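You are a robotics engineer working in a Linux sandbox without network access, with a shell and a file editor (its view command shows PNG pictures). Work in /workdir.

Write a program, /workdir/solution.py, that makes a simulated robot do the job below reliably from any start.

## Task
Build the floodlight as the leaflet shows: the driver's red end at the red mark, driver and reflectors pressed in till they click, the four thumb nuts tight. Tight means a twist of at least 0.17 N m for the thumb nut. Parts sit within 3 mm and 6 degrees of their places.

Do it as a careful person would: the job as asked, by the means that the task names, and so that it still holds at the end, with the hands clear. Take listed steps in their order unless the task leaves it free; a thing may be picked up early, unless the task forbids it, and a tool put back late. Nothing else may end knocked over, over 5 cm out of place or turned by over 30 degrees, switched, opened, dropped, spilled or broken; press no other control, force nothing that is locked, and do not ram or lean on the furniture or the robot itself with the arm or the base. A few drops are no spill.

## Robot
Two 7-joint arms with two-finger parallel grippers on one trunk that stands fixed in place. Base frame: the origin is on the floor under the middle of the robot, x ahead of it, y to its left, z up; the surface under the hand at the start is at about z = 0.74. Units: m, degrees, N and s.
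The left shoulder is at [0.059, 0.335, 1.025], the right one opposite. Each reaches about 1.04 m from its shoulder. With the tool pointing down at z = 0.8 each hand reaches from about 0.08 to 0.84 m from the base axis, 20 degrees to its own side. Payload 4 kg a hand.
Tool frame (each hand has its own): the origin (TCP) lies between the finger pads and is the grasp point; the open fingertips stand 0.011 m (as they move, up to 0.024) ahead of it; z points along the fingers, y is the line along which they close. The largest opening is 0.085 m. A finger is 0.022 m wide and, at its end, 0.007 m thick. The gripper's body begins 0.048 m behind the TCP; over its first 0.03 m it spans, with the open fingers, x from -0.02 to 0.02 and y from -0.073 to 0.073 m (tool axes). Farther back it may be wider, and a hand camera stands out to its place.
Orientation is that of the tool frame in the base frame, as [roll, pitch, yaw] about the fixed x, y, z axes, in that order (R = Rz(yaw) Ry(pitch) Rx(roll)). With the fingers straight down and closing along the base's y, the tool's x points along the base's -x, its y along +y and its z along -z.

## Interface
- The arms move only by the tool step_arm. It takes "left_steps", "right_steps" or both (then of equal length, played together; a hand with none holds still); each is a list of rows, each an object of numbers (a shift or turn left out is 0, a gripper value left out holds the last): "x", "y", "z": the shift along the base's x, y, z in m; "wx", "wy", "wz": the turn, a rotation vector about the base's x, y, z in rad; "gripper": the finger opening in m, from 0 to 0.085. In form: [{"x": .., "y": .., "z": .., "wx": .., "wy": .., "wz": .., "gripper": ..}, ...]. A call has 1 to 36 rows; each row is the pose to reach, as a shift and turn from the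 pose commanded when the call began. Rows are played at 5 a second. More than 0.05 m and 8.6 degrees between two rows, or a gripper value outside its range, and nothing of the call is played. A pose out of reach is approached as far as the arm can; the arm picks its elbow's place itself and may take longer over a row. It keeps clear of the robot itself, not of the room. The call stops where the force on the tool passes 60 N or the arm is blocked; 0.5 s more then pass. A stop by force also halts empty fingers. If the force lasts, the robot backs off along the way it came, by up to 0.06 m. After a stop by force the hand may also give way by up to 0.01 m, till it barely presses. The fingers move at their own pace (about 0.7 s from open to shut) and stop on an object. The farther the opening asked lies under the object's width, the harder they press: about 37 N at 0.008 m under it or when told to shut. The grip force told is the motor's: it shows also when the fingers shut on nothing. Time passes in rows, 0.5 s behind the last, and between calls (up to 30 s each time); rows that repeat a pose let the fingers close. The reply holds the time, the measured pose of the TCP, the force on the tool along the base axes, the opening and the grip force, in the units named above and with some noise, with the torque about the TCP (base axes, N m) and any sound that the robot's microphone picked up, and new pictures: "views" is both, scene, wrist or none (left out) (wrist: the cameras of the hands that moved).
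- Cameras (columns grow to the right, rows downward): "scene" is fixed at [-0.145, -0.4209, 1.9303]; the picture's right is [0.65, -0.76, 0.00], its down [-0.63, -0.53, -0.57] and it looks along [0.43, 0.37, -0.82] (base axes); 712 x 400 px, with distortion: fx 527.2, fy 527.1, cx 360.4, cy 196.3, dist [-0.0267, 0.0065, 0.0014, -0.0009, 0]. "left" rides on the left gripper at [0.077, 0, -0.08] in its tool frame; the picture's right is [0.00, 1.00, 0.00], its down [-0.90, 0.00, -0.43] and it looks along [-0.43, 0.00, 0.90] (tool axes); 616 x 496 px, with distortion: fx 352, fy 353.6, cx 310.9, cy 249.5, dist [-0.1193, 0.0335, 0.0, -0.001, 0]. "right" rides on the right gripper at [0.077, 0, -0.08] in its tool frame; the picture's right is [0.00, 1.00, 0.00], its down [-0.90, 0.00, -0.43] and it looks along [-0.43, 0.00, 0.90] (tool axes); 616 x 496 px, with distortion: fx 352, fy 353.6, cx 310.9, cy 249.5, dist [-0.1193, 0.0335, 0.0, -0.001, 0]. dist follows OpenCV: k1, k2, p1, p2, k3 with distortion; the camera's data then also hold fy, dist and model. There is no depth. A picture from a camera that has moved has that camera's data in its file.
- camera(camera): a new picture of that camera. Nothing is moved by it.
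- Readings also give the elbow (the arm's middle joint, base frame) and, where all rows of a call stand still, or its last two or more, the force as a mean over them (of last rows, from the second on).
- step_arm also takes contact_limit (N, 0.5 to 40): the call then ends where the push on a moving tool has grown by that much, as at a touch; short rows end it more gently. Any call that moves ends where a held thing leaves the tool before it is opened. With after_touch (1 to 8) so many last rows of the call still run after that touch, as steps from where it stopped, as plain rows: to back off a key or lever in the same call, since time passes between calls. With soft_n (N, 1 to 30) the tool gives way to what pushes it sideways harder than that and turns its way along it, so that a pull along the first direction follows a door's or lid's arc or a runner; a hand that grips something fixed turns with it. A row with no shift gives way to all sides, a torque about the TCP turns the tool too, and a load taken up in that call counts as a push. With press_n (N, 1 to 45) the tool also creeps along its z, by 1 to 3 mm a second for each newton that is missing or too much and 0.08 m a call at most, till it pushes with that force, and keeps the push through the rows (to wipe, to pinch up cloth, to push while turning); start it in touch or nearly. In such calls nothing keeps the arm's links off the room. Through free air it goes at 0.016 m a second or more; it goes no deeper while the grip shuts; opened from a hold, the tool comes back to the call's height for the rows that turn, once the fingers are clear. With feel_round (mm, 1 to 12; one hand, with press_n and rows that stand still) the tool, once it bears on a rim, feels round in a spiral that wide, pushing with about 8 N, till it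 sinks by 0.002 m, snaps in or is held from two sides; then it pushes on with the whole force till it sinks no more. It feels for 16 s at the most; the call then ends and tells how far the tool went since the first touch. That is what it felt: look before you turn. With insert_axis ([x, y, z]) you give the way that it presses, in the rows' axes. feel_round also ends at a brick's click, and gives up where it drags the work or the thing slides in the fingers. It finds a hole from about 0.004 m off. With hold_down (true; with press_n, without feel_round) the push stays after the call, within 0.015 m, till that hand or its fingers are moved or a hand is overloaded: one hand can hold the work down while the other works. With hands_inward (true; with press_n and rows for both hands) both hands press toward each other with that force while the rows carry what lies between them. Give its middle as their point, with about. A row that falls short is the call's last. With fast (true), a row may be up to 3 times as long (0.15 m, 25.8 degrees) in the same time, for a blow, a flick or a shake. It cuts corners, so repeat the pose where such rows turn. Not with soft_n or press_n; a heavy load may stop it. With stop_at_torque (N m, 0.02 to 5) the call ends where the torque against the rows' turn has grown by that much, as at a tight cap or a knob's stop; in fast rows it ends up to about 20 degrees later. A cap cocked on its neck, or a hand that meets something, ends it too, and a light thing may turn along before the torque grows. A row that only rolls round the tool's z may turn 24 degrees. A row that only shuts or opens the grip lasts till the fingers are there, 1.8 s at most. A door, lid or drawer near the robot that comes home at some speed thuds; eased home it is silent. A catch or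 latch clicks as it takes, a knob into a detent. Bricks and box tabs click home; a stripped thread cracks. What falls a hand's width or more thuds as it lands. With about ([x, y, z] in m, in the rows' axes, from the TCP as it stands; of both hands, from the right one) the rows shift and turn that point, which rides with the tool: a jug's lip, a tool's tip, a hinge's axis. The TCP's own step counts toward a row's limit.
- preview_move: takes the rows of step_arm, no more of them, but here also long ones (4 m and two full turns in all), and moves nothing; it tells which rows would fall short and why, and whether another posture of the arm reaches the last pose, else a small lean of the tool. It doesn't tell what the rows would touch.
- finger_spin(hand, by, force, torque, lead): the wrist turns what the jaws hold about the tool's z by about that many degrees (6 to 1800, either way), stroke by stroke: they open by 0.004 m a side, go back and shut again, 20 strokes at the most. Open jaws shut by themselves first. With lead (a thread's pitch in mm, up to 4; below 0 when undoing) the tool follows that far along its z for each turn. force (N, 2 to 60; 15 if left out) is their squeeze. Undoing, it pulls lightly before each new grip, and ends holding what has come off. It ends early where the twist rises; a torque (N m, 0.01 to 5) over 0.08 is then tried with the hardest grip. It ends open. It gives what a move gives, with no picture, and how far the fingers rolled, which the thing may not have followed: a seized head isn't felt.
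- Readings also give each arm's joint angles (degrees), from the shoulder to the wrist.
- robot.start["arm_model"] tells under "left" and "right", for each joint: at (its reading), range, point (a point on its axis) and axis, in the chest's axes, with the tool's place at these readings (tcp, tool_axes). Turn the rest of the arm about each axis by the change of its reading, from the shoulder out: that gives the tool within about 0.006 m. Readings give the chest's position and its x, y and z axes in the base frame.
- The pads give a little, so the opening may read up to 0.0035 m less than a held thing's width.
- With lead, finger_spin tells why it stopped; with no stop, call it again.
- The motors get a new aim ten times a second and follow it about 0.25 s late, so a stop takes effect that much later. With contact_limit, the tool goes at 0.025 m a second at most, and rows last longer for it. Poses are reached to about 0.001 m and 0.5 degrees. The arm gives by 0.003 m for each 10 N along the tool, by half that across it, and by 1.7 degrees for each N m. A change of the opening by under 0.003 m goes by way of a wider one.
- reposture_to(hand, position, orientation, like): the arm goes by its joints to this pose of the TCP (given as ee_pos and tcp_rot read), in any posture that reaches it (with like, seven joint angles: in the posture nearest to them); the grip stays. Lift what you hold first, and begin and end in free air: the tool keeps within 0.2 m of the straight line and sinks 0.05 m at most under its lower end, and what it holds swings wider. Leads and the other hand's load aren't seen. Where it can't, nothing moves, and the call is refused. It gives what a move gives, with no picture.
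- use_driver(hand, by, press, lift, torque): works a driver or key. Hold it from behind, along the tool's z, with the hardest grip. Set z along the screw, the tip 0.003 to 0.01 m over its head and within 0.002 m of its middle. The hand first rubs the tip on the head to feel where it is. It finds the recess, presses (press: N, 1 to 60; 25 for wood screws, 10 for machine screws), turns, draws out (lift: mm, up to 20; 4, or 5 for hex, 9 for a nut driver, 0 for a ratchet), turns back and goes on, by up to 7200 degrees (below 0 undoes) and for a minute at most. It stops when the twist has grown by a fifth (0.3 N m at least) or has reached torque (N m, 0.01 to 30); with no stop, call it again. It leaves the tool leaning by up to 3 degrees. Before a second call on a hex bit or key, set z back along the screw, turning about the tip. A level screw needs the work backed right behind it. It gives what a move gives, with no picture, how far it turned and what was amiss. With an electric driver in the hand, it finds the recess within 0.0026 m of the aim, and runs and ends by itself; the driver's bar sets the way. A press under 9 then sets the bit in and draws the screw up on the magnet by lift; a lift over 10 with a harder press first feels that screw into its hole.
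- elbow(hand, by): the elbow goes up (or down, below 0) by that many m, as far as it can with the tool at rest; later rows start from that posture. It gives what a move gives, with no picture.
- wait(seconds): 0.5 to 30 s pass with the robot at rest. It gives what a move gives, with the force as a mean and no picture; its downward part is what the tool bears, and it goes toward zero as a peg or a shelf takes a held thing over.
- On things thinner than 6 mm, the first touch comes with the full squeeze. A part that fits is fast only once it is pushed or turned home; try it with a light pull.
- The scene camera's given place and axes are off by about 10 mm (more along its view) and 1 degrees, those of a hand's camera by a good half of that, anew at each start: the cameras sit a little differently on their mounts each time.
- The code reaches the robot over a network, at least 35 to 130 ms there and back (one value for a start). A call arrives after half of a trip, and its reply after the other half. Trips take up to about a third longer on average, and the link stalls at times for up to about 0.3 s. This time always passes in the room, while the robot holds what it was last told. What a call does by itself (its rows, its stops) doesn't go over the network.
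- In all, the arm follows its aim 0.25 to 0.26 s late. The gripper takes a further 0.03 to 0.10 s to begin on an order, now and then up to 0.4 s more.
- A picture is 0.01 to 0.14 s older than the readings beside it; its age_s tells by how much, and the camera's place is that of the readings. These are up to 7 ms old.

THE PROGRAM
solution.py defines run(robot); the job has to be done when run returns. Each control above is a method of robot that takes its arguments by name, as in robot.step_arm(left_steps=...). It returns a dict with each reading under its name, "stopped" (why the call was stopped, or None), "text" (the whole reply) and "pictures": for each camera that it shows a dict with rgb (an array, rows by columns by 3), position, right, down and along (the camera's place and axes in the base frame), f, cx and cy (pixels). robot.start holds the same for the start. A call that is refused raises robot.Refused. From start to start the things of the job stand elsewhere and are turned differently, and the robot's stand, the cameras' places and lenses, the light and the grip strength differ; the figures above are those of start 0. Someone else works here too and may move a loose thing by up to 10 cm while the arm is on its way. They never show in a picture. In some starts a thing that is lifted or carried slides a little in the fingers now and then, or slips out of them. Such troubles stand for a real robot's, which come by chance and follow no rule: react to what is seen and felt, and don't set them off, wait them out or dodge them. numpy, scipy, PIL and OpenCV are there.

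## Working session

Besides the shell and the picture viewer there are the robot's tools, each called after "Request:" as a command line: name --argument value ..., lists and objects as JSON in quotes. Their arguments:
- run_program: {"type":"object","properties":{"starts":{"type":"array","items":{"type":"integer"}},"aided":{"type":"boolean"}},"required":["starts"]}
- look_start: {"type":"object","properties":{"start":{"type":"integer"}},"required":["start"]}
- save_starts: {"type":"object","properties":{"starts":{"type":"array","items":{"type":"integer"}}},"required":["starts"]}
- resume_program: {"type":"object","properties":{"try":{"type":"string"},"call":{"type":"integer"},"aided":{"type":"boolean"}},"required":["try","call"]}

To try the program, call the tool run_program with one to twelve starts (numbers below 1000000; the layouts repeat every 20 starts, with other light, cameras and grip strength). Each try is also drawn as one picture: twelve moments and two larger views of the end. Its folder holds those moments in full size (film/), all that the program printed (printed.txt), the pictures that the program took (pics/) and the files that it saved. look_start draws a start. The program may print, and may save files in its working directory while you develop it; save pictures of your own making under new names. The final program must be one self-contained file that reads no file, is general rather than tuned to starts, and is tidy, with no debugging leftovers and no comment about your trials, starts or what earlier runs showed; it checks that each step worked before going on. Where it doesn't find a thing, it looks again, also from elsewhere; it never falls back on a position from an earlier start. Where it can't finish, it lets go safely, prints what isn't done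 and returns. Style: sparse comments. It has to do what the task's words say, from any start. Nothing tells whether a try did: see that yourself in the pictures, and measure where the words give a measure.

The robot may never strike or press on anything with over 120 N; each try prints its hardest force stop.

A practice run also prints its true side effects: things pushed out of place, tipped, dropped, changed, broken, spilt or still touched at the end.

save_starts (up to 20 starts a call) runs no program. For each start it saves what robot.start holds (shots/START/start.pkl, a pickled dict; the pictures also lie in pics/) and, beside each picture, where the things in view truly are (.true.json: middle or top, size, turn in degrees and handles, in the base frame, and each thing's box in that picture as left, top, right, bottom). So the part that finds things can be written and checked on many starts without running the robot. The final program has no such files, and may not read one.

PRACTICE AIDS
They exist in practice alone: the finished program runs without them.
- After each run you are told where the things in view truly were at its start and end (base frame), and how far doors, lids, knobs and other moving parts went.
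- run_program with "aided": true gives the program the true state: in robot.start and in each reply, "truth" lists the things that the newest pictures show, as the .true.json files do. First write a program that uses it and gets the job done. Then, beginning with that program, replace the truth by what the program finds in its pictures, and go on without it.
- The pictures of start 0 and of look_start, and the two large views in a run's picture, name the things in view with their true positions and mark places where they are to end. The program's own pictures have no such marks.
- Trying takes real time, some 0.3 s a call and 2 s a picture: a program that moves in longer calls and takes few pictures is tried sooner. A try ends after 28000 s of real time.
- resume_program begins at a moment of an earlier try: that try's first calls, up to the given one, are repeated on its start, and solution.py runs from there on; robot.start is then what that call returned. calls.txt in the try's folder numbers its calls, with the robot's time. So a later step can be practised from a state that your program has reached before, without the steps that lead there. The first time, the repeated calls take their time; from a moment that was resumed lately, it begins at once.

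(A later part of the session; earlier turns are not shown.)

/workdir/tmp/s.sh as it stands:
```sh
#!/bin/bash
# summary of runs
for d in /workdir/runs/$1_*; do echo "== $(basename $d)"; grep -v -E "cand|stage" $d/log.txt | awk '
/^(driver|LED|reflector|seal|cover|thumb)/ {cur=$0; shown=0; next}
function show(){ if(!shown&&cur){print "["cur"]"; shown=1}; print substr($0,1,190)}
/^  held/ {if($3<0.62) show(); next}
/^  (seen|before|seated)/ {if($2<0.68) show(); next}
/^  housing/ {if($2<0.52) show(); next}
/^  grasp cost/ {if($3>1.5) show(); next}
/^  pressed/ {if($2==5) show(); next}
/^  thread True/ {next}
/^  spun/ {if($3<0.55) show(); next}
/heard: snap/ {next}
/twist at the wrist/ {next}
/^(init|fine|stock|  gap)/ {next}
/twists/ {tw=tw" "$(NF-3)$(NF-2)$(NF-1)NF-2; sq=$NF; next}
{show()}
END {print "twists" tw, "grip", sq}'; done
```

```bash
cd /workdir && for s in 22 23 24 25 26 29 30 31 34 39; do echo "== $s: $(ls runs/021_start$s | tr '\n' ' ')"; done; grep -E "housing|init|fine|Stopped" runs/021_start28/log.txt | cut -c1-150; grep -h "fine" runs/01[0-8]*/log.txt | awk '{print}' | sort -u | head -50
```

```text
== 22: calls_full.txt log.txt pics printed.txt solution.py state126.txt state163.txt state194.txt state233.txt state262.txt state294.txt state331.txt state384.txt state442.txt state505.txt state52.txt state90.txt v001_left.pkl v002_left.pkl v003_left.pkl v004_left.pkl v005_left.pkl v006_left.pkl v007_right.pkl v008_right.pkl v009_right.pkl v010_right.pkl v011_right.pkl v012_right.pkl v013_right.pkl v014_right.pkl v015_right.pkl v016_right.pkl v017_right.pkl v018_left.pkl v019_left.pkl v020_left.pkl v021_left.pkl v022_left.pkl v023_left.pkl v024_left.pkl v025_left.pkl v026_left.pkl v027_left.pkl v028_left.pkl v029_left.pkl v030_left.pkl v031_left.pkl v032_right.pkl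 v033_right.pkl v034_right.pkl v035_right.pkl v036_right.pkl v037_right.pkl v038_right.pkl v039_right.pkl v040_right.pkl v041_right.pkl v042_right.pkl v043_right.pkl v044_right.pkl v045_right.pkl v046_right.pkl v047_right.pkl v048_right.pkl v049_right.pkl v050_left.pkl v051_left.pkl v052_left.pkl v053_left.pkl v054_left.pkl v055_left.pkl v056_left.pkl v057_left.pkl v058_left.pkl v059_right.pkl v060_right.pkl v061_right.pkl v062_right.pkl v063_right.pkl v064_right.pkl v065_right.pkl v066_right.pkl v067_right.pkl v068_left.pkl v069_left.pkl v070_left.pkl v071_left.pkl v072_left.pkl v073_left.pkl v074_left.pkl v075_left.pkl v076_left.pkl v077_left.pkl v078_left.pkl v079_left.pkl v080_left.pkl v081_left.pkl v082_left.pkl v083_left.pkl v084_left.pkl v085_left.pkl v086_left.pkl v087_left.pkl v088_left.pkl v089_left.pkl v090_left.pkl v091_left.pkl v092_left.pkl v093_left.pkl v094_left.pkl v095_left.pkl v096_left.pkl v097_left.pkl v098_left.pkl v099_left.pkl v100_left.pkl v101_left.pkl v102_left.pkl v103_left.pkl v104_left.pkl v105_left.pkl v106_left.pkl v107_left.pkl v108_left.pkl v109_left.pkl v110_left.pkl v111_left.pkl v112_left.pkl v113_left.pkl v114_left.pkl v115_left.pkl v116_left.pkl v117_left.pkl v118_left.pkl v119_left.pkl v120_left.pkl v121_left.pkl v122_right.pkl v123_right.pkl v124_right.pkl v125_right.pkl v126_right.pkl v127_right.pkl v128_right.pkl v129_right.pkl v130_right.pkl v131_right.pkl v132_right.pkl v133_right.pkl v134_right.pkl v135_right.pkl v136_right.pkl v137_right.pkl v138_right.pkl v139_right.pkl v140_right.pkl 
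== 23: calls_full.txt log.txt pics printed.txt solution.py state111.txt state139.txt state165.txt state202.txt state239.txt state272.txt state371.txt state407.txt state449.txt state485.txt state517.txt state52.txt state576.txt state81.txt v001_left.pkl v002_left.pkl v003_left.pkl v004_left.pkl v005_left.pkl v006_left.pkl v007_right.pkl v008_right.pkl v009_right.pkl v010_right.pkl v011_right.pkl v012_right.pkl v013_right.pkl v014_right.pkl v015_right.pkl v016_right.pkl v017_right.pkl v018_left.pkl v019_left.pkl v020_left.pkl v021_left.pkl v022_left.pkl v023_left.pkl v024_left.pkl v025_left.pkl v026_left.pkl v027_left.pkl v028_left.pkl v029_left.pkl v030_left.pkl v031_left.pkl v032_left.pkl v033_left.pkl v034_left.pkl v035_left.pkl v036_left.pkl v037_left.pkl v038_left.pkl v039_left.pkl v040_left.pkl v041_left.pkl v042_left.pkl v043_left.pkl v044_left.pkl v045_left.pkl v046_left.pkl v047_left.pkl v048_left.pkl v049_left.pkl v050_left.pkl v051_left.pkl v052_left.pkl v053_left.pkl v054_left.pkl v055_left.pkl v056_left.pkl v057_left.pkl v058_left.pkl v059_left.pkl v060_left.pkl v061_left.pkl v062_left.pkl v063_left.pkl v064_left.pkl v065_left.pkl v066_left.pkl v067_left.pkl v068_right.pkl v069_right.pkl v070_right.pkl v071_right.pkl v072_right.pkl v073_right.pkl v074_left.pkl v075_left.pkl v076_left.pkl v077_left.pkl v078_left.pkl v079_left.pkl v080_left.pkl v081_left.pkl v082_left.pkl v083_left.pkl v084_left.pkl v085_left.pkl v086_left.pkl v087_left.pkl v088_left.pkl v089_left.pkl v090_left.pkl v091_left.pkl v092_right.pkl v093_right.pkl v094_right.pkl v095_right.pkl v096_right.pkl v097_right.pkl v098_right.pkl v099_right.pkl v100_right.pkl v101_right.pkl v102_left.pkl v103_left.pkl v104_left.pkl v105_left.pkl v106_left.pkl v107_left.pkl v108_right.pkl v109_right.pkl v110_right.pkl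 v111_right.pkl v112_right.pkl v113_left.pkl v114_left.pkl v115_left.pkl v116_left.pkl v117_left.pkl v118_right.pkl v119_right.pkl v120_right.pkl v121_right.pkl v122_right.pkl v123_right.pkl v124_right.pkl v125_right.pkl v126_right.pkl v127_right.pkl v128_right.pkl v129_left.pkl v130_left.pkl v131_left.pkl v132_left.pkl v133_left.pkl v134_left.pkl v135_left.pkl v136_left.pkl v137_left.pkl v138_left.pkl v139_left.pkl v140_left.pkl v141_left.pkl v142_left.pkl v143_left.pkl v144_left.pkl v145_left.pkl v146_left.pkl v147_right.pkl v148_right.pkl v149_right.pkl v150_right.pkl v151_right.pkl v152_right.pkl v153_left.pkl v154_left.pkl v155_left.pkl v156_left.pkl v157_left.pkl v158_left.pkl v159_left.pkl v160_left.pkl v161_left.pkl v162_left.pkl v163_left.pkl v164_left.pkl v165_left.pkl v166_left.pkl v167_left.pkl v168_left.pkl v169_left.pkl v170_left.pkl v171_right.pkl v172_right.pkl v173_right.pkl v174_right.pkl v175_right.pkl v176_right.pkl v177_right.pkl v178_right.pkl v179_right.pkl v180_right.pkl v181_right.pkl v182_left.pkl v183_left.pkl v184_left.pkl v185_left.pkl v186_left.pkl v187_left.pkl v188_left.pkl v189_left.pkl v190_left.pkl 
== 24: calls_full.txt log.txt pics printed.txt solution.py state125.txt state160.txt state195.txt state225.txt state257.txt state286.txt state319.txt state348.txt state377.txt state429.txt state486.txt state53.txt state95.txt v001_left.pkl v002_left.pkl v003_left.pkl v004_left.pkl v005_left.pkl v006_left.pkl v007_right.pkl v008_right.pkl v009_right.pkl v010_right.pkl v011_right.pkl v012_right.pkl v013_right.pkl v014_right.pkl v015_right.pkl v016_right.pkl v017_right.pkl v018_left.pkl v019_left.pkl v020_left.pkl v021_left.pkl v022_left.pkl v023_right.pkl v024_right.pkl v025_right.pkl v026_right.pkl v027_right.pkl v028_right.pkl v029_right.pkl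 v030_right.pkl v031_right.pkl v032_left.pkl v033_left.pkl v034_left.pkl v035_left.pkl v036_left.pkl v037_left.pkl v038_right.pkl v039_right.pkl v040_right.pkl v041_right.pkl v042_right.pkl v043_right.pkl v044_right.pkl v045_right.pkl v046_right.pkl v047_left.pkl v048_left.pkl v049_left.pkl v050_left.pkl v051_left.pkl v052_left.pkl v053_left.pkl v054_left.pkl v055_left.pkl v056_left.pkl v057_left.pkl v058_left.pkl v059_left.pkl v060_left.pkl v061_left.pkl v062_left.pkl v063_left.pkl v064_left.pkl v065_left.pkl v066_left.pkl v067_right.pkl v068_right.pkl v069_right.pkl v070_right.pkl v071_right.pkl v072_right.pkl v073_right.pkl v074_right.pkl v075_right.pkl v076_left.pkl v077_left.pkl v078_left.pkl v079_left.pkl v080_left.pkl v081_left.pkl v082_left.pkl v083_left.pkl v084_left.pkl v085_left.pkl v086_left.pkl v087_left.pkl v088_left.pkl v089_left.pkl v090_left.pkl v091_left.pkl v092_left.pkl v093_left.pkl v094_left.pkl v095_left.pkl v096_left.pkl v097_left.pkl v098_left.pkl v099_left.pkl v100_left.pkl v101_left.pkl v102_left.pkl v103_left.pkl v104_left.pkl v105_left.pkl v106_left.pkl v107_left.pkl v108_left.pkl v109_left.pkl v110_left.pkl v111_left.pkl v112_left.pkl v113_left.pkl v114_left.pkl v115_left.pkl v116_left.pkl v117_left.pkl v118_left.pkl v119_left.pkl v120_left.pkl v121_left.pkl v122_left.pkl v123_left.pkl v124_left.pkl v125_left.pkl v126_left.pkl v127_left.pkl v128_left.pkl v129_left.pkl v130_left.pkl v131_left.pkl v132_left.pkl v133_left.pkl v134_left.pkl v135_left.pkl v136_left.pkl v137_left.pkl v138_left.pkl v139_left.pkl v140_left.pkl v141_left.pkl v142_left.pkl v143_left.pkl v144_left.pkl v145_left.pkl v146_left.pkl v147_left.pkl v148_left.pkl v149_left.pkl v150_left.pkl v151_left.pkl 
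== 25: calls_full.txt log.txt pics printed.txt solution.py state115.txt state145.txt state179.txt state212.txt state243.txt state279.txt state322.txt state356.txt state393.txt state453.txt state509.txt state52.txt state85.txt v001_left.pkl v002_left.pkl v003_left.pkl v004_left.pkl v005_left.pkl v006_left.pkl v007_right.pkl v008_right.pkl v009_right.pkl v010_right.pkl v011_right.pkl v012_right.pkl v013_right.pkl v014_right.pkl v015_right.pkl v016_right.pkl v017_right.pkl v018_left.pkl v019_left.pkl v020_left.pkl v021_left.pkl v022_left.pkl v023_left.pkl v024_left.pkl v025_left.pkl v026_left.pkl v027_left.pkl v028_left.pkl v029_left.pkl v030_left.pkl v031_left.pkl v032_left.pkl v033_left.pkl v034_left.pkl v035_left.pkl v036_left.pkl v037_left.pkl v038_left.pkl v039_left.pkl v040_left.pkl v041_left.pkl v042_left.pkl v043_left.pkl v044_left.pkl v045_left.pkl v046_left.pkl v047_left.pkl v048_left.pkl v049_left.pkl v050_left.pkl v051_left.pkl v052_left.pkl v053_left.pkl v054_left.pkl v055_left.pkl v056_left.pkl v057_left.pkl v058_left.pkl v059_left.pkl v060_left.pkl v061_left.pkl v062_left.pkl v063_left.pkl v064_left.pkl v065_left.pkl v066_left.pkl v067_left.pkl v068_left.pkl v069_left.pkl v070_left.pkl v071_left.pkl v072_left.pkl v073_left.pkl v074_left.pkl v075_left.pkl v076_left.pkl v077_left.pkl v078_left.pkl v079_left.pkl v080_left.pkl v081_left.pkl v082_left.pkl v083_left.pkl v084_left.pkl v085_left.pkl v086_left.pkl v087_left.pkl v088_left.pkl v089_left.pkl v090_left.pkl v091_left.pkl v092_left.pkl v093_left.pkl v094_left.pkl v095_right.pkl v096_right.pkl v097_right.pkl v098_right.pkl v099_right.pkl v100_right.pkl v101_left.pkl v102_left.pkl v103_left.pkl v104_left.pkl v105_left.pkl v106_left.pkl v107_left.pkl v108_left.pkl v109_left.pkl v110_left.pkl v111_left.pkl v112_left.pkl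 v113_left.pkl v114_left.pkl v115_left.pkl v116_left.pkl v117_left.pkl v118_left.pkl v119_left.pkl v120_left.pkl v121_right.pkl v122_right.pkl v123_right.pkl v124_right.pkl v125_right.pkl v126_right.pkl v127_right.pkl v128_right.pkl v129_right.pkl v130_right.pkl v131_right.pkl v132_left.pkl v133_left.pkl v134_left.pkl v135_left.pkl v136_left.pkl v137_left.pkl v138_left.pkl v139_left.pkl v140_left.pkl v141_left.pkl v142_left.pkl v143_left.pkl v144_left.pkl v145_left.pkl v146_left.pkl v147_left.pkl v148_left.pkl v149_left.pkl v150_left.pkl v151_left.pkl 
== 26: calls_full.txt log.txt pics printed.txt solution.py state119.txt state155.txt state189.txt state222.txt state259.txt state300.txt state339.txt state373.txt state432.txt state485.txt state51.txt state82.txt v001_left.pkl v002_left.pkl v003_left.pkl v004_left.pkl v005_left.pkl v006_left.pkl v007_right.pkl v008_right.pkl v009_right.pkl v010_right.pkl v011_right.pkl v012_right.pkl v013_right.pkl v014_right.pkl v015_right.pkl v016_right.pkl v017_right.pkl v018_left.pkl v019_left.pkl v020_left.pkl v021_left.pkl v022_left.pkl v023_right.pkl v024_right.pkl v025_right.pkl v026_right.pkl v027_right.pkl v028_right.pkl v029_right.pkl v030_right.pkl v031_right.pkl v032_left.pkl v033_left.pkl v034_left.pkl v035_left.pkl v036_left.pkl v037_left.pkl v038_left.pkl v039_left.pkl v040_left.pkl v041_left.pkl v042_left.pkl v043_left.pkl v044_left.pkl v045_left.pkl v046_left.pkl v047_left.pkl v048_left.pkl v049_left.pkl v050_right.pkl v051_right.pkl v052_right.pkl v053_right.pkl v054_right.pkl v055_right.pkl v056_right.pkl v057_right.pkl v058_right.pkl v059_left.pkl v060_left.pkl v061_left.pkl v062_left.pkl v063_left.pkl v064_left.pkl v065_left.pkl v066_left.pkl v067_left.pkl v068_right.pkl v069_right.pkl v070_right.pkl v071_right.pkl v072_right.pkl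 v073_right.pkl v074_right.pkl v075_right.pkl v076_right.pkl v077_right.pkl v078_right.pkl v079_right.pkl v080_right.pkl v081_right.pkl v082_right.pkl v083_right.pkl v084_right.pkl v085_right.pkl v086_left.pkl v087_left.pkl v088_left.pkl v089_left.pkl v090_left.pkl v091_left.pkl v092_left.pkl v093_left.pkl v094_left.pkl v095_left.pkl v096_left.pkl v097_left.pkl v098_left.pkl v099_left.pkl v100_left.pkl v101_left.pkl v102_left.pkl v103_left.pkl v104_left.pkl v105_left.pkl v106_left.pkl v107_left.pkl v108_left.pkl v109_left.pkl v110_left.pkl v111_left.pkl v112_left.pkl v113_left.pkl v114_left.pkl v115_left.pkl v116_left.pkl v117_left.pkl v118_left.pkl v119_left.pkl v120_left.pkl v121_left.pkl v122_left.pkl v123_left.pkl v124_left.pkl v125_left.pkl v126_left.pkl v127_left.pkl v128_left.pkl v129_left.pkl v130_left.pkl v131_left.pkl v132_left.pkl v133_left.pkl v134_left.pkl 
== 29: calls_full.txt log.txt pics printed.txt solution.py state116.txt state150.txt state181.txt state216.txt state248.txt state278.txt state310.txt state339.txt state401.txt state456.txt state52.txt state79.txt v001_left.pkl v002_left.pkl v003_left.pkl v004_left.pkl v005_left.pkl v006_left.pkl v007_right.pkl v008_right.pkl v009_right.pkl v010_right.pkl v011_right.pkl v012_right.pkl v013_right.pkl v014_right.pkl v015_right.pkl v016_right.pkl v017_right.pkl v018_left.pkl v019_left.pkl v020_left.pkl v021_left.pkl v022_left.pkl v023_right.pkl v024_right.pkl v025_right.pkl v026_right.pkl v027_right.pkl v028_right.pkl v029_right.pkl v030_right.pkl v031_right.pkl v032_left.pkl v033_left.pkl v034_left.pkl v035_left.pkl v036_left.pkl v037_left.pkl v038_left.pkl v039_left.pkl v040_left.pkl v041_right.pkl v042_right.pkl v043_right.pkl v044_right.pkl v045_right.pkl v046_right.pkl v047_right.pkl v048_right.pkl v049_right.pkl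 v050_right.pkl v051_right.pkl v052_right.pkl v053_right.pkl v054_right.pkl v055_right.pkl v056_right.pkl v057_right.pkl v058_right.pkl v059_left.pkl v060_left.pkl v061_left.pkl v062_left.pkl v063_left.pkl v064_left.pkl v065_left.pkl v066_left.pkl v067_left.pkl v068_right.pkl v069_right.pkl v070_right.pkl v071_right.pkl v072_right.pkl v073_right.pkl v074_right.pkl v075_right.pkl v076_right.pkl v077_right.pkl v078_right.pkl v079_right.pkl v080_right.pkl v081_right.pkl v082_right.pkl v083_right.pkl v084_right.pkl v085_right.pkl v086_left.pkl v087_left.pkl v088_left.pkl v089_left.pkl v090_left.pkl v091_left.pkl v092_left.pkl v093_left.pkl v094_left.pkl v095_left.pkl v096_left.pkl v097_left.pkl v098_left.pkl v099_left.pkl v100_left.pkl v101_left.pkl v102_left.pkl v103_left.pkl v104_right.pkl v105_right.pkl v106_right.pkl v107_right.pkl v108_right.pkl v109_right.pkl v110_right.pkl v111_right.pkl v112_right.pkl v113_right.pkl v114_right.pkl v115_right.pkl v116_left.pkl v117_left.pkl v118_left.pkl v119_left.pkl v120_left.pkl v121_left.pkl v122_left.pkl v123_left.pkl v124_left.pkl v125_left.pkl v126_left.pkl v127_right.pkl v128_right.pkl v129_right.pkl v130_right.pkl v131_right.pkl v132_right.pkl v133_right.pkl v134_right.pkl 
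== 30: calls_full.txt log.txt pics printed.txt solution.py state116.txt state145.txt state181.txt state212.txt state246.txt state287.txt state327.txt state365.txt state421.txt state472.txt state52.txt state83.txt v001_left.pkl v002_left.pkl v003_left.pkl v004_left.pkl v005_left.pkl v006_left.pkl v007_right.pkl v008_right.pkl v009_right.pkl v010_right.pkl v011_right.pkl v012_right.pkl v013_right.pkl v014_right.pkl v015_right.pkl v016_right.pkl v017_right.pkl v018_left.pkl v019_left.pkl v020_left.pkl v021_left.pkl v022_left.pkl v023_left.pkl v024_left.pkl v025_left.pkl v026_left.pkl v027_left.pkl v028_left.pkl v029_left.pkl v030_left.pkl v031_left.pkl v032_left.pkl v033_left.pkl v034_left.pkl v035_left.pkl v036_left.pkl v037_left.pkl v038_left.pkl v039_left.pkl v040_left.pkl v041_left.pkl v042_left.pkl v043_left.pkl v044_left.pkl v045_left.pkl v046_left.pkl v047_left.pkl v048_left.pkl v049_left.pkl v050_left.pkl v051_left.pkl v052_left.pkl v053_left.pkl v054_left.pkl v055_left.pkl v056_left.pkl v057_left.pkl v058_left.pkl v059_left.pkl v060_left.pkl v061_left.pkl v062_left.pkl v063_left.pkl v064_left.pkl v065_left.pkl v066_left.pkl v067_left.pkl v068_right.pkl v069_right.pkl v070_right.pkl v071_right.pkl v072_right.pkl v073_right.pkl v074_right.pkl v075_right.pkl v076_right.pkl v077_left.pkl v078_left.pkl v079_left.pkl v080_left.pkl v081_left.pkl v082_left.pkl v083_left.pkl v084_left.pkl v085_left.pkl v086_left.pkl v087_left.pkl v088_left.pkl v089_left.pkl v090_left.pkl v091_left.pkl v092_left.pkl v093_left.pkl v094_left.pkl v095_left.pkl v096_left.pkl v097_left.pkl v098_left.pkl v099_left.pkl v100_left.pkl v101_left.pkl v102_left.pkl v103_left.pkl v104_left.pkl v105_left.pkl v106_left.pkl v107_left.pkl v108_left.pkl v109_left.pkl v110_left.pkl v111_left.pkl v112_left.pkl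 v113_left.pkl v114_left.pkl v115_left.pkl v116_left.pkl v117_left.pkl v118_left.pkl v119_left.pkl v120_left.pkl v121_left.pkl v122_left.pkl v123_left.pkl v124_left.pkl v125_left.pkl v126_left.pkl v127_left.pkl v128_left.pkl v129_left.pkl v130_left.pkl v131_left.pkl v132_left.pkl v133_left.pkl v134_left.pkl 
== 31: calls_full.txt log.txt pics printed.txt solution.py state118.txt state150.txt state183.txt state219.txt state253.txt state281.txt state323.txt state359.txt state392.txt state456.txt state513.txt state52.txt state81.txt v001_left.pkl v002_left.pkl v003_left.pkl v004_left.pkl v005_left.pkl v006_left.pkl v007_right.pkl v008_right.pkl v009_right.pkl v010_right.pkl v011_right.pkl v012_right.pkl v013_right.pkl v014_right.pkl v015_right.pkl v016_right.pkl v017_right.pkl v018_left.pkl v019_left.pkl v020_left.pkl v021_left.pkl v022_left.pkl v023_left.pkl v024_left.pkl v025_left.pkl v026_left.pkl v027_left.pkl v028_left.pkl v029_left.pkl v030_left.pkl v031_left.pkl v032_left.pkl v033_left.pkl v034_left.pkl v035_left.pkl v036_left.pkl v037_left.pkl v038_left.pkl v039_left.pkl v040_left.pkl v041_left.pkl v042_left.pkl v043_left.pkl v044_left.pkl v045_left.pkl v046_left.pkl v047_left.pkl v048_left.pkl v049_left.pkl v050_right.pkl v051_right.pkl v052_right.pkl v053_right.pkl v054_right.pkl v055_right.pkl v056_right.pkl v057_right.pkl v058_right.pkl v059_left.pkl v060_left.pkl v061_left.pkl v062_left.pkl v063_left.pkl v064_left.pkl v065_left.pkl v066_left.pkl v067_left.pkl v068_left.pkl v069_left.pkl v070_left.pkl v071_left.pkl v072_left.pkl v073_left.pkl v074_left.pkl v075_left.pkl v076_left.pkl v077_right.pkl v078_right.pkl v079_right.pkl v080_right.pkl v081_right.pkl v082_right.pkl v083_right.pkl v084_right.pkl v085_right.pkl v086_left.pkl v087_left.pkl v088_left.pkl v089_left.pkl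 v090_left.pkl v091_left.pkl v092_left.pkl v093_left.pkl v094_left.pkl v095_right.pkl v096_right.pkl v097_right.pkl v098_right.pkl v099_right.pkl v100_right.pkl v101_left.pkl v102_left.pkl v103_left.pkl v104_left.pkl v105_left.pkl v106_left.pkl v107_left.pkl v108_left.pkl v109_left.pkl v110_left.pkl v111_left.pkl v112_left.pkl v113_left.pkl v114_left.pkl v115_left.pkl v116_left.pkl v117_left.pkl v118_left.pkl v119_left.pkl v120_left.pkl v121_left.pkl v122_left.pkl v123_left.pkl v124_left.pkl v125_left.pkl v126_left.pkl v127_left.pkl v128_left.pkl v129_left.pkl v130_left.pkl v131_right.pkl v132_right.pkl v133_right.pkl v134_right.pkl v135_right.pkl v136_right.pkl v137_right.pkl v138_right.pkl v139_right.pkl v140_right.pkl v141_right.pkl v142_left.pkl v143_left.pkl v144_left.pkl v145_left.pkl v146_left.pkl v147_left.pkl v148_left.pkl v149_left.pkl 
== 34: calls_full.txt log.txt pics printed.txt solution.py state123.txt state162.txt state204.txt state236.txt state276.txt state312.txt state350.txt state388.txt state439.txt state498.txt state51.txt state87.txt v001_left.pkl v002_left.pkl v003_left.pkl v004_left.pkl v005_left.pkl v006_left.pkl v007_right.pkl v008_right.pkl v009_right.pkl v010_right.pkl v011_right.pkl v012_right.pkl v013_right.pkl v014_right.pkl v015_right.pkl v016_right.pkl v017_right.pkl v018_left.pkl v019_left.pkl v020_left.pkl v021_left.pkl v022_left.pkl v023_right.pkl v024_right.pkl v025_right.pkl v026_right.pkl v027_right.pkl v028_right.pkl v029_right.pkl v030_right.pkl v031_right.pkl v032_left.pkl v033_left.pkl v034_left.pkl v035_left.pkl v036_left.pkl v037_left.pkl v038_left.pkl v039_left.pkl v040_left.pkl v041_left.pkl v042_left.pkl v043_left.pkl v044_left.pkl v045_left.pkl v046_left.pkl v047_left.pkl v048_left.pkl v049_left.pkl v050_left.pkl v051_left.pkl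 v052_left.pkl v053_left.pkl v054_left.pkl v055_left.pkl v056_left.pkl v057_left.pkl v058_left.pkl v059_left.pkl v060_left.pkl v061_left.pkl v062_left.pkl v063_left.pkl v064_left.pkl v065_left.pkl v066_left.pkl v067_left.pkl v068_left.pkl v069_left.pkl v070_left.pkl v071_left.pkl v072_left.pkl v073_left.pkl v074_left.pkl v075_left.pkl v076_left.pkl v077_left.pkl v078_left.pkl v079_right.pkl v080_right.pkl v081_right.pkl v082_right.pkl v083_right.pkl v084_right.pkl v085_right.pkl v086_right.pkl v087_right.pkl v088_left.pkl v089_left.pkl v090_left.pkl v091_left.pkl v092_left.pkl v093_left.pkl v094_left.pkl v095_left.pkl v096_left.pkl v097_left.pkl v098_left.pkl v099_left.pkl v100_left.pkl v101_left.pkl v102_left.pkl v103_left.pkl v104_left.pkl v105_left.pkl v106_left.pkl v107_left.pkl v108_left.pkl v109_left.pkl v110_left.pkl v111_left.pkl v112_left.pkl v113_left.pkl v114_left.pkl v115_left.pkl v116_left.pkl v117_left.pkl v118_left.pkl v119_left.pkl v120_left.pkl v121_left.pkl v122_left.pkl v123_left.pkl v124_left.pkl v125_left.pkl v126_left.pkl v127_left.pkl v128_left.pkl v129_left.pkl v130_left.pkl v131_left.pkl v132_left.pkl v133_left.pkl v134_left.pkl v135_left.pkl v136_left.pkl 
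== 39: calls_full.txt log.txt pics printed.txt solution.py state111.txt state141.txt state179.txt state216.txt state252.txt state288.txt state324.txt state355.txt state406.txt state464.txt state52.txt state523.txt state85.txt v001_left.pkl v002_left.pkl v003_left.pkl v004_left.pkl v005_left.pkl v006_left.pkl v007_right.pkl v008_right.pkl v009_right.pkl v010_right.pkl v011_right.pkl v012_right.pkl v013_right.pkl v014_right.pkl v015_right.pkl v016_right.pkl v017_right.pkl v018_left.pkl v019_left.pkl v020_left.pkl v021_left.pkl v022_left.pkl v023_right.pkl v024_right.pkl v025_right.pkl v026_right.pkl v027_right.pkl v028_right.pkl v029_right.pkl v030_right.pkl v031_right.pkl v032_left.pkl v033_left.pkl v034_left.pkl v035_left.pkl v036_left.pkl v037_left.pkl v038_left.pkl v039_left.pkl v040_left.pkl v041_left.pkl v042_left.pkl v043_left.pkl v044_left.pkl v045_left.pkl v046_left.pkl v047_left.pkl v048_left.pkl v049_left.pkl v050_right.pkl v051_right.pkl v052_right.pkl v053_right.pkl v054_right.pkl v055_right.pkl v056_right.pkl v057_right.pkl v058_right.pkl v059_left.pkl v060_left.pkl v061_left.pkl v062_left.pkl v063_left.pkl v064_left.pkl v065_left.pkl v066_left.pkl v067_left.pkl v068_left.pkl v069_left.pkl v070_left.pkl v071_left.pkl v072_left.pkl v073_left.pkl v074_left.pkl v075_left.pkl v076_left.pkl v077_left.pkl v078_left.pkl v079_left.pkl v080_left.pkl v081_left.pkl v082_left.pkl v083_left.pkl v084_left.pkl v085_left.pkl v086_left.pkl v087_left.pkl v088_left.pkl v089_left.pkl v090_left.pkl v091_left.pkl v092_left.pkl v093_left.pkl v094_left.pkl v095_left.pkl v096_left.pkl v097_left.pkl v098_left.pkl v099_left.pkl v100_left.pkl v101_left.pkl v102_left.pkl v103_left.pkl v104_left.pkl v105_left.pkl v106_left.pkl v107_left.pkl v108_left.pkl v109_left.pkl v110_left.pkl v111_left.pkl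 v112_left.pkl v113_left.pkl v114_left.pkl v115_left.pkl v116_left.pkl v117_left.pkl v118_left.pkl v119_left.pkl v120_left.pkl v121_left.pkl v122_left.pkl v123_left.pkl v124_left.pkl v125_left.pkl v126_right.pkl v127_right.pkl v128_right.pkl v129_right.pkl v130_right.pkl v131_right.pkl v132_right.pkl v133_right.pkl v134_right.pkl v135_right.pkl v136_right.pkl v137_right.pkl v138_right.pkl v139_right.pkl 
   cand housing 1.14 9 [319.7  27.2 734.5] 0.95 607 1.0 True
init right 29 [ 6.5  3.9 -5.7  3.4  0.7 13. ]
fine right 29 [ 6.7  4.1 -6.   3.2  0.1 12.9]
   cand housing 0.99 3 [326.4  22.7 741.4] 0.95 513 1.0 True
   cand housing 1.01 4 [326.2  22.2 742. ] 0.97 536 1.0 True
   cand housing 1.09 18 [323.5  29.2 736.7] 0.47 296 1.0 False
   cand housing 1.09 19 [324.8  25.3 737.4] 0.38 247 1.0 False
   cand housing 0.99 20 [329.5  25.5 742.2] 0.72 424 1.0 True
   cand housing 1.05 21 [327.6  29.3 735.7] 0.39 244 1.0 False
   cand housing 0.92 22 [325.2  24.6 738.5] 0.23 129 1.0 False
Stopped: too few views to calibrate the left camera.
fine left 7 [ -4.1  -5.3  -7.8   9.6  -3.9 -10.5]
fine left 7 [-0.5 -2.4  3.8 -2.1 -1.5 -0.5]
fine left 7 [-2.7  1.3  3.9  3.2 -2.2  0.3]
fine left 7 [-4.1 -5.5 -2.1 -1.5 -3.8  9.1]
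fine left 7 [-6.1  1.  -1.5 -0.2 -0.1 -4.4]
fine left 8 [-0.6 -0.2  5.3 -0.3 -3.3 -6.2]
fine left 9 [  1.9   2.1  12.1 -10.9  -7.4   5.1]
fine left 9 [  2.3  -6.7  -6.5   2.4   3.7 -16.4]
fine left 9 [  2.7  -0.2   8.1 -10.4   4.    3.5]
fine left 9 [  2.8   1.6  -9.6   1.5  -1.2 -10.2]
fine left 9 [  4.1   4.4   3.3 -12.5  -1.1   0.8]
fine left 9 [ 1.8 -5.4 -8.2 10.6  1.1  2.2]
fine left 9 [ 2.   5.5 11.   1.3 -2.5  1.3]
fine left 9 [ 2.1  5.6 10.9  1.8 -2.7  2.1]
fine left 9 [ 3.   3.3 11.8 -5.8 -1.9 -0.8]
fine left 9 [ 3.3 -0.8 -5.4 -6.1  4.3  3.7]
fine left 9 [ 5.4 -5.7  0.6  5.4 12.   4. ]
fine left 9 [-0.1  2.4 -6.8 -5.7  1.3  0.8]
fine left 9 [-0.7  7.3 -1.   4.7 13.5 -5.8]
fine left 9 [-4.8  8.   3.5  8.2  4.5  4.7]
fine left 9 [-5.2 -9.9 -0.2 -5.9  1.3 -1.2]
fine left 9 [-6.2 -3.1  5.2 -8.6  0.4 -2. ]
fine right 17 [  2.4   1.6 -13.1  -0.3   6.3  -0.7]
fine right 19 [  2.2   1.5 -13.8  -1.6   7.    1. ]
fine right 21 [ 1.4 -1.8 -6.8  5.4  2.4  5. ]
fine right 22 [ -3.   -8.6 -13.6  -7.4   3.9  14.9]
fine right 22 [ 3.4 -2.1  4.  -5.1  1.2  2.2]
fine right 23 [ 3.2  3.7 -5.9  0.9  6.8  0.2]
fine right 24 [ -0.5  -2.3 -11.    0.7  -4.8   3.3]
fine right 24 [ 2.6  3.8  3.1 -4.6  9.3 -3.7]
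fine right 24 [ 5.4 -1.2 12.   2.3 -9.9 -0.9]
fine right 25 [ 0.9 -3.5 -4.7 -1.2 -3.4  9.3]
fine right 25 [ 1.8  5.4 -3.3 -8.3 -2.9  3. ]
fine right 26 [  0.5  -7.7  -1.6   7.6   1.3 -13. ]
fine right 26 [ 0.5  1.4  5.2  3.9 -6.3  6.4]
fine right 26 [ 4.4  3.5  0.2 -6.9  5.5 -8.1]
fine right 27 [ 2.1  1.1 -4.2 -2.8 -1.9 -7.2]
fine right 27 [ 3.9 -5.1  8.2 12.2  7.9 -9.4]
fine right 27 [ 5.4 -4.3  0.  -1.2 13.5  3.1]
fine right 27 [-4.  -3.9 -1.6  2.9  1.5  2.5]
fine right 28 [-0.8 -3.6 -9.1 -3.  -2.8 -2.5]
fine right 29 [-4.9  0.5 -1.9 -4.   6.3 -7.6]
fine right 30 [  4.8   2.7  -7.   -2.5   4.7 -13.8]
fine right 30 [ 1.8  1.4 -1.6 -4.8  0.3 -3.4]
```

```bash
cd /workdir; for s in 22 23 24 25 26 29 30 31 34 39; do d=runs/021_start$s; echo "== $s $(stat -c %y $d/log.txt | cut -c12-19) $(du -sm $d | cut -f1)MB | $(tail -1 $d/calls_full.txt | cut -c1-100) | $(tail -3 $d/printed.txt | tr '\n' ' ' | cut -c1-250)"; done; du -sm runs/017_start{2,3,5}; tmp/s.sh 021 2>&1 | cut -c1-170
```

```text
== 22 19:30:16 113MB | 545 1303.7 step_arm right {'right_steps': 3} [0.3131, 0.2727, 0.8256] [-180.0, 0.0, -100.1] [0.5, 0. | 
== 23 19:30:35 151MB | 612 1446.6 step_arm left {'left_steps': 3} [0.425, 0.3087, 0.8266] [-180.0, 0.0, 129.7] [0.5, -0.1,  | Looking again: the reflector is no longer between the fingers. Looking again: the right hand lost its part. Looking again: the fingers did not close on the seal frame. 
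== 24 19:30:02 122MB | 520 1331.5 step_arm left {'left_steps': 3} [0.5343, 0.201, 0.8256] [179.7, 0.2, 141.1] [0.3, 0.1, 1. | Looking again: the right hand lost its part. 
== 25 19:30:40 124MB | 544 1339.3 finger_spin left {'hand': 'left', 'by': 1800, 'torque': 0.22, 'lead': 1} [0.5816, 0.2572, | Looking again: the fingers did not close on the seal frame. 
== 26 19:30:28 109MB | 523 1332.3 step_arm left {'left_steps': 3} [0.5188, 0.1408, 0.8265] [-180.0, 0.2, 135.9] [0.3, 0.4,  | 
== 29 19:30:12 110MB | 487 1242.1 step_arm right {'right_steps': 3} [0.6469, -0.0277, 0.8253] [-179.7, -0.1, -155.2] [-0.1, | 
== 30 19:30:23 112MB | 511 1308.4 step_arm left {'left_steps': 3} [0.4778, 0.2495, 0.8252] [-179.9, 0.1, 135.8] [-0.6, 0.1, | 
== 31 19:29:52 121MB | 547 1309.5 step_arm left {'left_steps': 3} [0.4515, 0.2126, 0.8258] [-179.8, 0.1, 121.2] [0.5, -0.6, | Looking again: the fingers did not close on the seal frame. 
== 34 19:30:27 110MB | 538 1332.3 step_arm left {'left_steps': 3} [0.5232, 0.114, 0.8257] [180.0, -0.2, 133.9] [0.2, 0.3, - | 
== 39 19:30:40 114MB | 529 1378.2 step_arm right {'right_steps': 3} [0.389, -0.0543, 0.7907] [179.9, -0.1, 105.1] [-0.1, 0. | 
115	runs/017_start2
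141	runs/017_start3
120	runs/017_start5
== 021_start22
[seal frame left 0.4 call 294]
  pressed 5 [ -1.3   0.8  -0.2 -21.3 -19.9   0.5] [-4.7  6.2  5.1] 0
[cover left 0.34 call 331]
  housing 0.51 253 [ 0.1  0.2 -0.   0.  -0.   0.8]
  !! 361 stopped in row 6 (left hand): it sank and bears again, or is held from two sides; the commanded pose is now the measured one ['the left tool went since the first
  pressed 5 [ -0.2  -1.5   7.4  -4.5 -65.8  -2.7] [ 2.4  0.1 -1.2] 0
[thumb nut right 0.03 call 442]
  housing 0.4 177 [ 0.7  0.5 -0.3 -0.2 -0.1  1.2]
twists 0.18,0.13,0.11]10 0.15,0.1,0.07]10 grip 27.0
== 021_start23
[reflector left 0.11 call 165]
  before 0.1 [ 0.4  0.2  0.4 -0.4  0.3  0. ]
Looking again: the reflector is no longer between the fingers.
[reflector right 0.13 call 272]
  !! 287 stopped in row 14 (right hand): the held thing left the tool; the commanded pose is now the measured one ['stopped in row 14 (right hand): the held thing left th
Looking again: the right hand lost its part.
  doubtful [ 344.  -232.1  726.3]
   fallen reflector 112 5 [227.  -38.1 775.1] 98 0.47
   fallen reflector 112 5 [218.4 -46.3 751.3] 65 0.36
   fallen reflector 112 5 [250.4 -43.7 777.9] 156 0.37
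   fallen reflector 112 5 [256.2 -45.  749.6] 29 0.35
   fallen reflector 112 5 [250.  -45.8 770.5] 177 0.38
   fallen reflector 109 5 [228.4 -47.4 760.9] 97 0.58
   fallen reflector 109 5 [224.5 -54.6 764.6] 63 0.28
   fallen reflector 109 5 [252.6 -52.8 770.4] 156 0.38
   fallen reflector 109 5 [213.5 -70.5 771.5] 179 0.28
   fallen reflector 109 5 [261.1 -49.7 744.5] 28 0.24
  examined [242. -68. 753.] 5 0.58 (97, '')
   fallen reflector 116 5 [404.4 276.  786.3] 100 0.53
   fallen reflector 116 5 [425.6 274.9 774.5] 62 0.7
   fallen reflector 116 5 [433.8 287.  780.2] 29 0.28
   fallen reflector 116 5 [468.6 279.6 787.7] 156 0.45
   fallen reflector 116 5 [428.5 293.7 801.5] 175 0.51
   fallen reflector 114 5 [404.5 269.5 784.9] 100 0.54
   fallen reflector 114 5 [420.4 254.1 779.2] 60 0.58
   fallen reflector 114 5 [436.7 283.9 779.2] 28 0.37
   fallen reflector 114 5 [419.5 285.9 808.1] 153 0.53
   fallen reflector 114 5 [445.8 289.1 800.4] 179 0.5
   fallen reflector 115 5 [467.1 220.  806. ] 101 0.62
   fallen reflector 115 5 [510.2 258.9 793.1] 62 0.48
   fallen reflector 115 5 [495.9 254.8 765.4] 25 0.38
   fallen reflector 115 5 [494.4 257.1 808.4] 156 0.49
   fallen reflector 115 5 [501.9 258.8 801.3] 178 0.46
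   fallen reflector 116 5 [478.8 229.2 785.5] 103 0.6
   fallen reflector 116 5 [462.3 231.5 786.7] 59 0.65
   fallen reflector 116 5 [498.5 278.1 787.1] 26 0.21
   fallen reflector 116 5 [488.7 273.3 799.8] 155 0.39
   fallen reflector 116 5 [497.4 269.2 779.7] 178 0.45
   fallen reflector 117 5 [413.1 221.7 792.5] 64 0.53
   fallen reflector 117 5 [386.4 194.6 790.8] 100 0.54
   fallen reflector 117 5 [412.7 211.2 787.2] 26 0.27
   fallen reflector 117 5 [391.  202.2 793.9] 153 0.53
   fallen reflector 117 5 [403.  208.1 801. ] 177 0.54
   fallen reflector 114 5 [390.  242.2 784.3] 103 0.62
   fallen reflector 114 5 [407.2 227.3 774.5] 62 0.64
   fallen reflector 114 5 [409.9 187.9 788.5] 21 0.26
   fallen reflector 114 5 [405.8 185.6 793.8] 155 0.52
   fallen reflector 114 5 [404.4 190.  800.8] 177 0.45
   fallen reflector 117 5 [452.1 203.8 784.8] 102 0.58
   fallen reflector 117 5 [507.6 180.1 800. ] 156 0.55
   fallen reflector 117 5 [460.3 186.2 780.9] 23 0.3
   fallen reflector 117 5 [494.5 183.4 779.1] 66 0.57
   fallen reflector 117 5 [454.2 190.3 800.7] 178 0.48
   fallen reflector 115 5 [460.7 208.1 798.5] 98 0.62
   fallen reflector 115 5 [477.7 208.3 793.5] 63 0.65
   fallen reflector 115 5 [500.8 171.2 766.4] 19 0.34
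   fallen reflector 115 5 [508.4 179.1 800.9] 155 0.49
   fallen reflector 115 5 [507.8 192.4 801.2] 178 0.46
   fallen reflector 117 5 [405.2 164.8 772.9] 62 0.31
   fallen reflector 117 5 [428.9 173.1 773.9] 27 0.24
   fallen reflector 117 5 [424.8 127.3 788.7] 101 0.53
   fallen reflector 117 5 [414.9 165.5 787. ] 155 0.46
   fallen reflector 117 5 [413.9 168.1 786.5] 179 0.47
   fallen reflector 113 5 [396.9 133.6 798.5] 100 0.44
   fallen reflector 113 5 [391.3 155.3 795.9] 68 0.52
   fallen reflector 113 5 [430.3 143.6 772.6] 25 0.26
   fallen reflector 113 5 [386.8 170.4 794.2] 154 0.39
   fallen reflector 113 5 [416.4 177.7 785.3] 177 0.48
   fallen reflector 117 5 [438.1 163.2 789.9] 102 0.55
   fallen reflector 117 5 [435.9 140.1 787.8] 64 0.55
   fallen reflector 117 5 [458.3 145.4 788.7] 25 0.25
   fallen reflector 117 5 [465.  142.1 808. ] 154 0.49
   fallen reflector 117 5 [464.6 135.4 801.8] 175 0.37
   fallen reflector 115 5 [452.7 134.4 792.6] 59 0.5
   fallen reflector 115 5 [446.9 170.2 799.8] 102 0.37
   fallen reflector 115 5 [458.7 137.4 787.5] 23 0.22
   fallen reflector 115 5 [454.8 116.7 793.7] 150 0.5
   fallen reflector 115 5 [457.2 124.7 795.1] 177 0.41
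  examined [452.4 207.4 776.2] 5 0.7 (62, '')
   fallen reflector 122 5 [ 343.5 -229.7  759.6] 177 0.93
   fallen reflector 122 5 [ 350.3 -232.6  740.3] 32 0
   fallen reflector 122 5 [ 339.4 -237.8  747.2] 60 0.6
   fallen reflector 122 5 [ 338.6 -229.9  760.3] 165 0.78
   fallen reflector 122 5 [ 353.4 -214.   758.8] 99 0.5
   fallen reflector 119 5 [ 340.5 -224.3  736.8] 24 0
   fallen reflector 119 5 [ 343.1 -231.3  760.1] 176 0.97
   fallen reflector 119 5 [ 344.4 -235.8  760.9] 160 0.76
   fallen reflector 119 5 [ 339.2 -218.5  768.6] 64 0.46
   fallen reflector 119 5 [ 338.4 -243.   757.8] 100 0.5
  examined [ 343.5 -231.5  750. ] 5 0.97 (176, '')
  turning right 2.81 lean 32 (np.float64(54.199766189183464), 2) wind 116 waist [ 8.  -0.  20.1] room 0.021
  before 0.46 [ 0.2 -0.1  0.1  6.2 -0.6  0. ]
  set down 0.43 [ 338.5 -237.4  766.8]
   fallen reflector 128 5 [ 333.8 -261.2  740.1] 0 1.29
   fallen reflector 128 5 [ 330.7 -256.9  767.3] 157 0.75
   fallen reflector 128 5 [ 332.7 -246.   767.6] 102 0.62
   fallen reflector 128 5 [ 321.9 -264.6  749.5] 61 0.77
   fallen reflector 128 5 [ 333.  -253.3  762.8] 177 0.55
   fallen reflector 125 5 [ 333.8 -261.2  740.1] 0 1.29
   fallen reflector 125 5 [ 337.1 -254.9  777. ] 155 0.67
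   fallen reflector 125 5 [ 322.9 -253.   750.4] 61 0.74
   fallen reflector 125 5 [ 333.  -257.5  772.2] 173 0.67
   fallen reflector 125 5 [ 342.9 -246.9  762.8] 100 0.71
  examined [ 340.8 -228.7  753. ] 5 1.29 (0, '')
[seal frame left 0.36 call 407]
Looking again: the fingers did not close on the seal frame.
[seal frame left 1.69 call 449]
  grasp cost 1.69 wind 66 room 0.019
  grasp cost 1.73 wind 66 room 0.018
[cover left 0.19 call 485]
  housing 0.49 253 [ 0.  -0.  -0.1  0.   0.   1.5]
  housing 0.51 259 [ 0.   0.2 -0.   0.1  0.1  0.2]
twists 0.33,0.27,0.31]5 grip 30.2
== 021_start24
[driver right 0.41 call 53]
  !! 65 stopped in row 24 (right hand): the held thing left the tool; the commanded pose is now the measured one ['stopped in row 24 (right hand): the held thing left the
Looking again: the right hand lost its part.
[LED module left 0.21 call 125]
  !! 154 stopped in row 6 (left hand): it sank and bears again, or is held from two sides; the commanded pose is now the measured one ['the left tool went since the first
  pressed 5 [ 0.1  0.4 -0.5 -0.9 -1.3 -0.1] [-0.9 -0.5 -0.1] 0
[LED module left 0.23 call 160]
  !! 189 stopped in row 6 (left hand): it sank and bears again, or is held from two sides; the commanded pose is now the measured one ['the left tool went since the first
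  pressed 5 [-0.  -0.8 -0.7 -2.5 -2.  10.3] [-1.2 -0.7 -0.3] 0
[cover left 0.34 call 348]
  housing 0.49 251 [-0.2 -0.2 -0.1  0.1  0.   0.1]
  housing 0.5 236 [0.1 0.2 0.  0.  0.  1.8]
  housing 0.46 210 [-0.1 -0.3 -0.   0.1  0.  -2.3]
[thumb nut left 1.8 call 486]
  grasp cost 1.8 wind 148 room 0.003
twists 0.22,0.43,0.43]6 0.25,0.44,0.33]10 grip 40.0
== 021_start25
[driver left 1.66 call 52]
  grasp cost 1.66 wind 136 room 0.015
  grasp cost 2.05 wind 135 room 0.011
[seal frame left 0.23 call 279]
Looking again: the fingers did not close on the seal frame.
[seal frame left 0.25 call 322]
  !! 350 stopped in row 6 (left hand): it sank and bears again, or is held from two sides; the commanded pose is now the measured one ['the left tool went since the first
  pressed 5 [ -2.1   0.8  -0.4 -15.7  -8.5  -1.1] [ 0.1 -0.9  0.3] 0
  seated 0.64 155 [ 0.7 -0.9 -0.3  2.3 -2.8  0.6] 
[cover left 0.29 call 356]
  !! 387 stopped in row 6 (left hand): it sank and bears again, or is held from two sides; the commanded pose is now the measured one ['the left tool went since the first
  pressed 5 [-0.8  0.9  0.1 -5.3  0.1  3.6] [-0.2  1.1 -3.1] 0
[thumb nut left 1.2 call 509]
  grasp cost 1.53 wind 119 room 0.004
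twists 0.24,0.24,0.12]10 0.25,0.38,0.33]4 grip 28.6
== 021_start26
[LED module right 1.7 call 155]
  grasp cost 1.7 wind 107 room 0.003
  grasp cost 1.63 wind 107 room 0.004
[cover left 0.28 call 339]
  housing 0.5 245 [ 0.  -0.1 -0.1  0.   0.  -2.2]
  housing 0.5 233 [ 0.   0.2 -0.   0.  -0.  -0.3]
  housing 0.45 202 [-0.2 -0.1 -0.   0.  -0.1  0.3]
[thumb nut left 0.02 call 432]
  housing 0.5 205 [-0.   0.   0.1 -0.   0.1  1.4]
twists 0.28,0.2,0.12]10 0.31,0.32,0.3]6 grip 30.9
== 021_start27
Stopped: too few views to calibrate the left camera.
Not done: driver, LED module, LED module, LED module, reflector, reflector, reflector, seal frame, cover, thumb nut, thumb nut, thumb nut, thumb nut.
twists grip 
== 021_start28
Stopped: too few views to calibrate the left camera.
Not done: driver, LED module, LED module, LED module, reflector, reflector, reflector, seal frame, cover, thumb nut, thumb nut, thumb nut, thumb nut.
twists grip 
== 021_start29
twists 0.14,0.12,0.05]10 0.11,0.14,0.1]10 grip 24.1
== 021_start30
twists 0.23,0.32,0.38]5 0.13,0.39,0.38]6 grip 35.5
== 021_start31
[LED module right 1.55 call 150]
  grasp cost 1.55 wind 111 room 0.004
  grasp cost 1.51 wind 110 room 0.004
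[seal frame left 0.21 call 281]
Looking again: the fingers did not close on the seal frame.
[seal frame left 2.8 call 323]
  grasp cost 2.8 wind 72 room 0.005
  grasp cost 2.82 wind 72 room 0.005
  seated 0.63 177 [ 0.6  0.6 -0.2  3.7  1.3 -0.9] 
twists 0.13,0.11,0.1]10 0.14,0.11,0.12]10 grip 20.2
== 021_start34
[LED module left 0.14 call 87]
  !! 117 stopped in row 6 (left hand): it sank and bears again, or is held from two sides; the commanded pose is now the measured one ['the left tool went since the first
  pressed 5 [-0.3  0.2 -0.3  1.   3.5  2.3] [-0.7  0.6 -0.4] 0
[LED module left 0.15 call 123]
  !! 156 stopped in row 6 (left hand): it sank and bears again, or is held from two sides; the commanded pose is now the measured one ['the left tool went since the first
  pressed 5 [ 0.2 -0.6 -0.8  5.4 -4.3  3.2] [0.  0.2 0.2] 0
[cover left 0.26 call 350]
  housing 0.49 244 [-0.2  0.1  0.  -0.  -0.  -1. ]
  housing 0.46 225 [ 0.   0.1  0.1 -0.  -0.  -0.1]
  housing 0.46 213 [ 0.1  0.2 -0.  -0.  -0.   0.7]
twists 0.28,0.3,0.34]5 0.31,0.33,0.33]9 grip 41.6
== 021_start39
twists [0.39,0.42,0.4]3 0.32,0.38,0.27]4 0.33,0.32,0.39]6 grip 40.9
```

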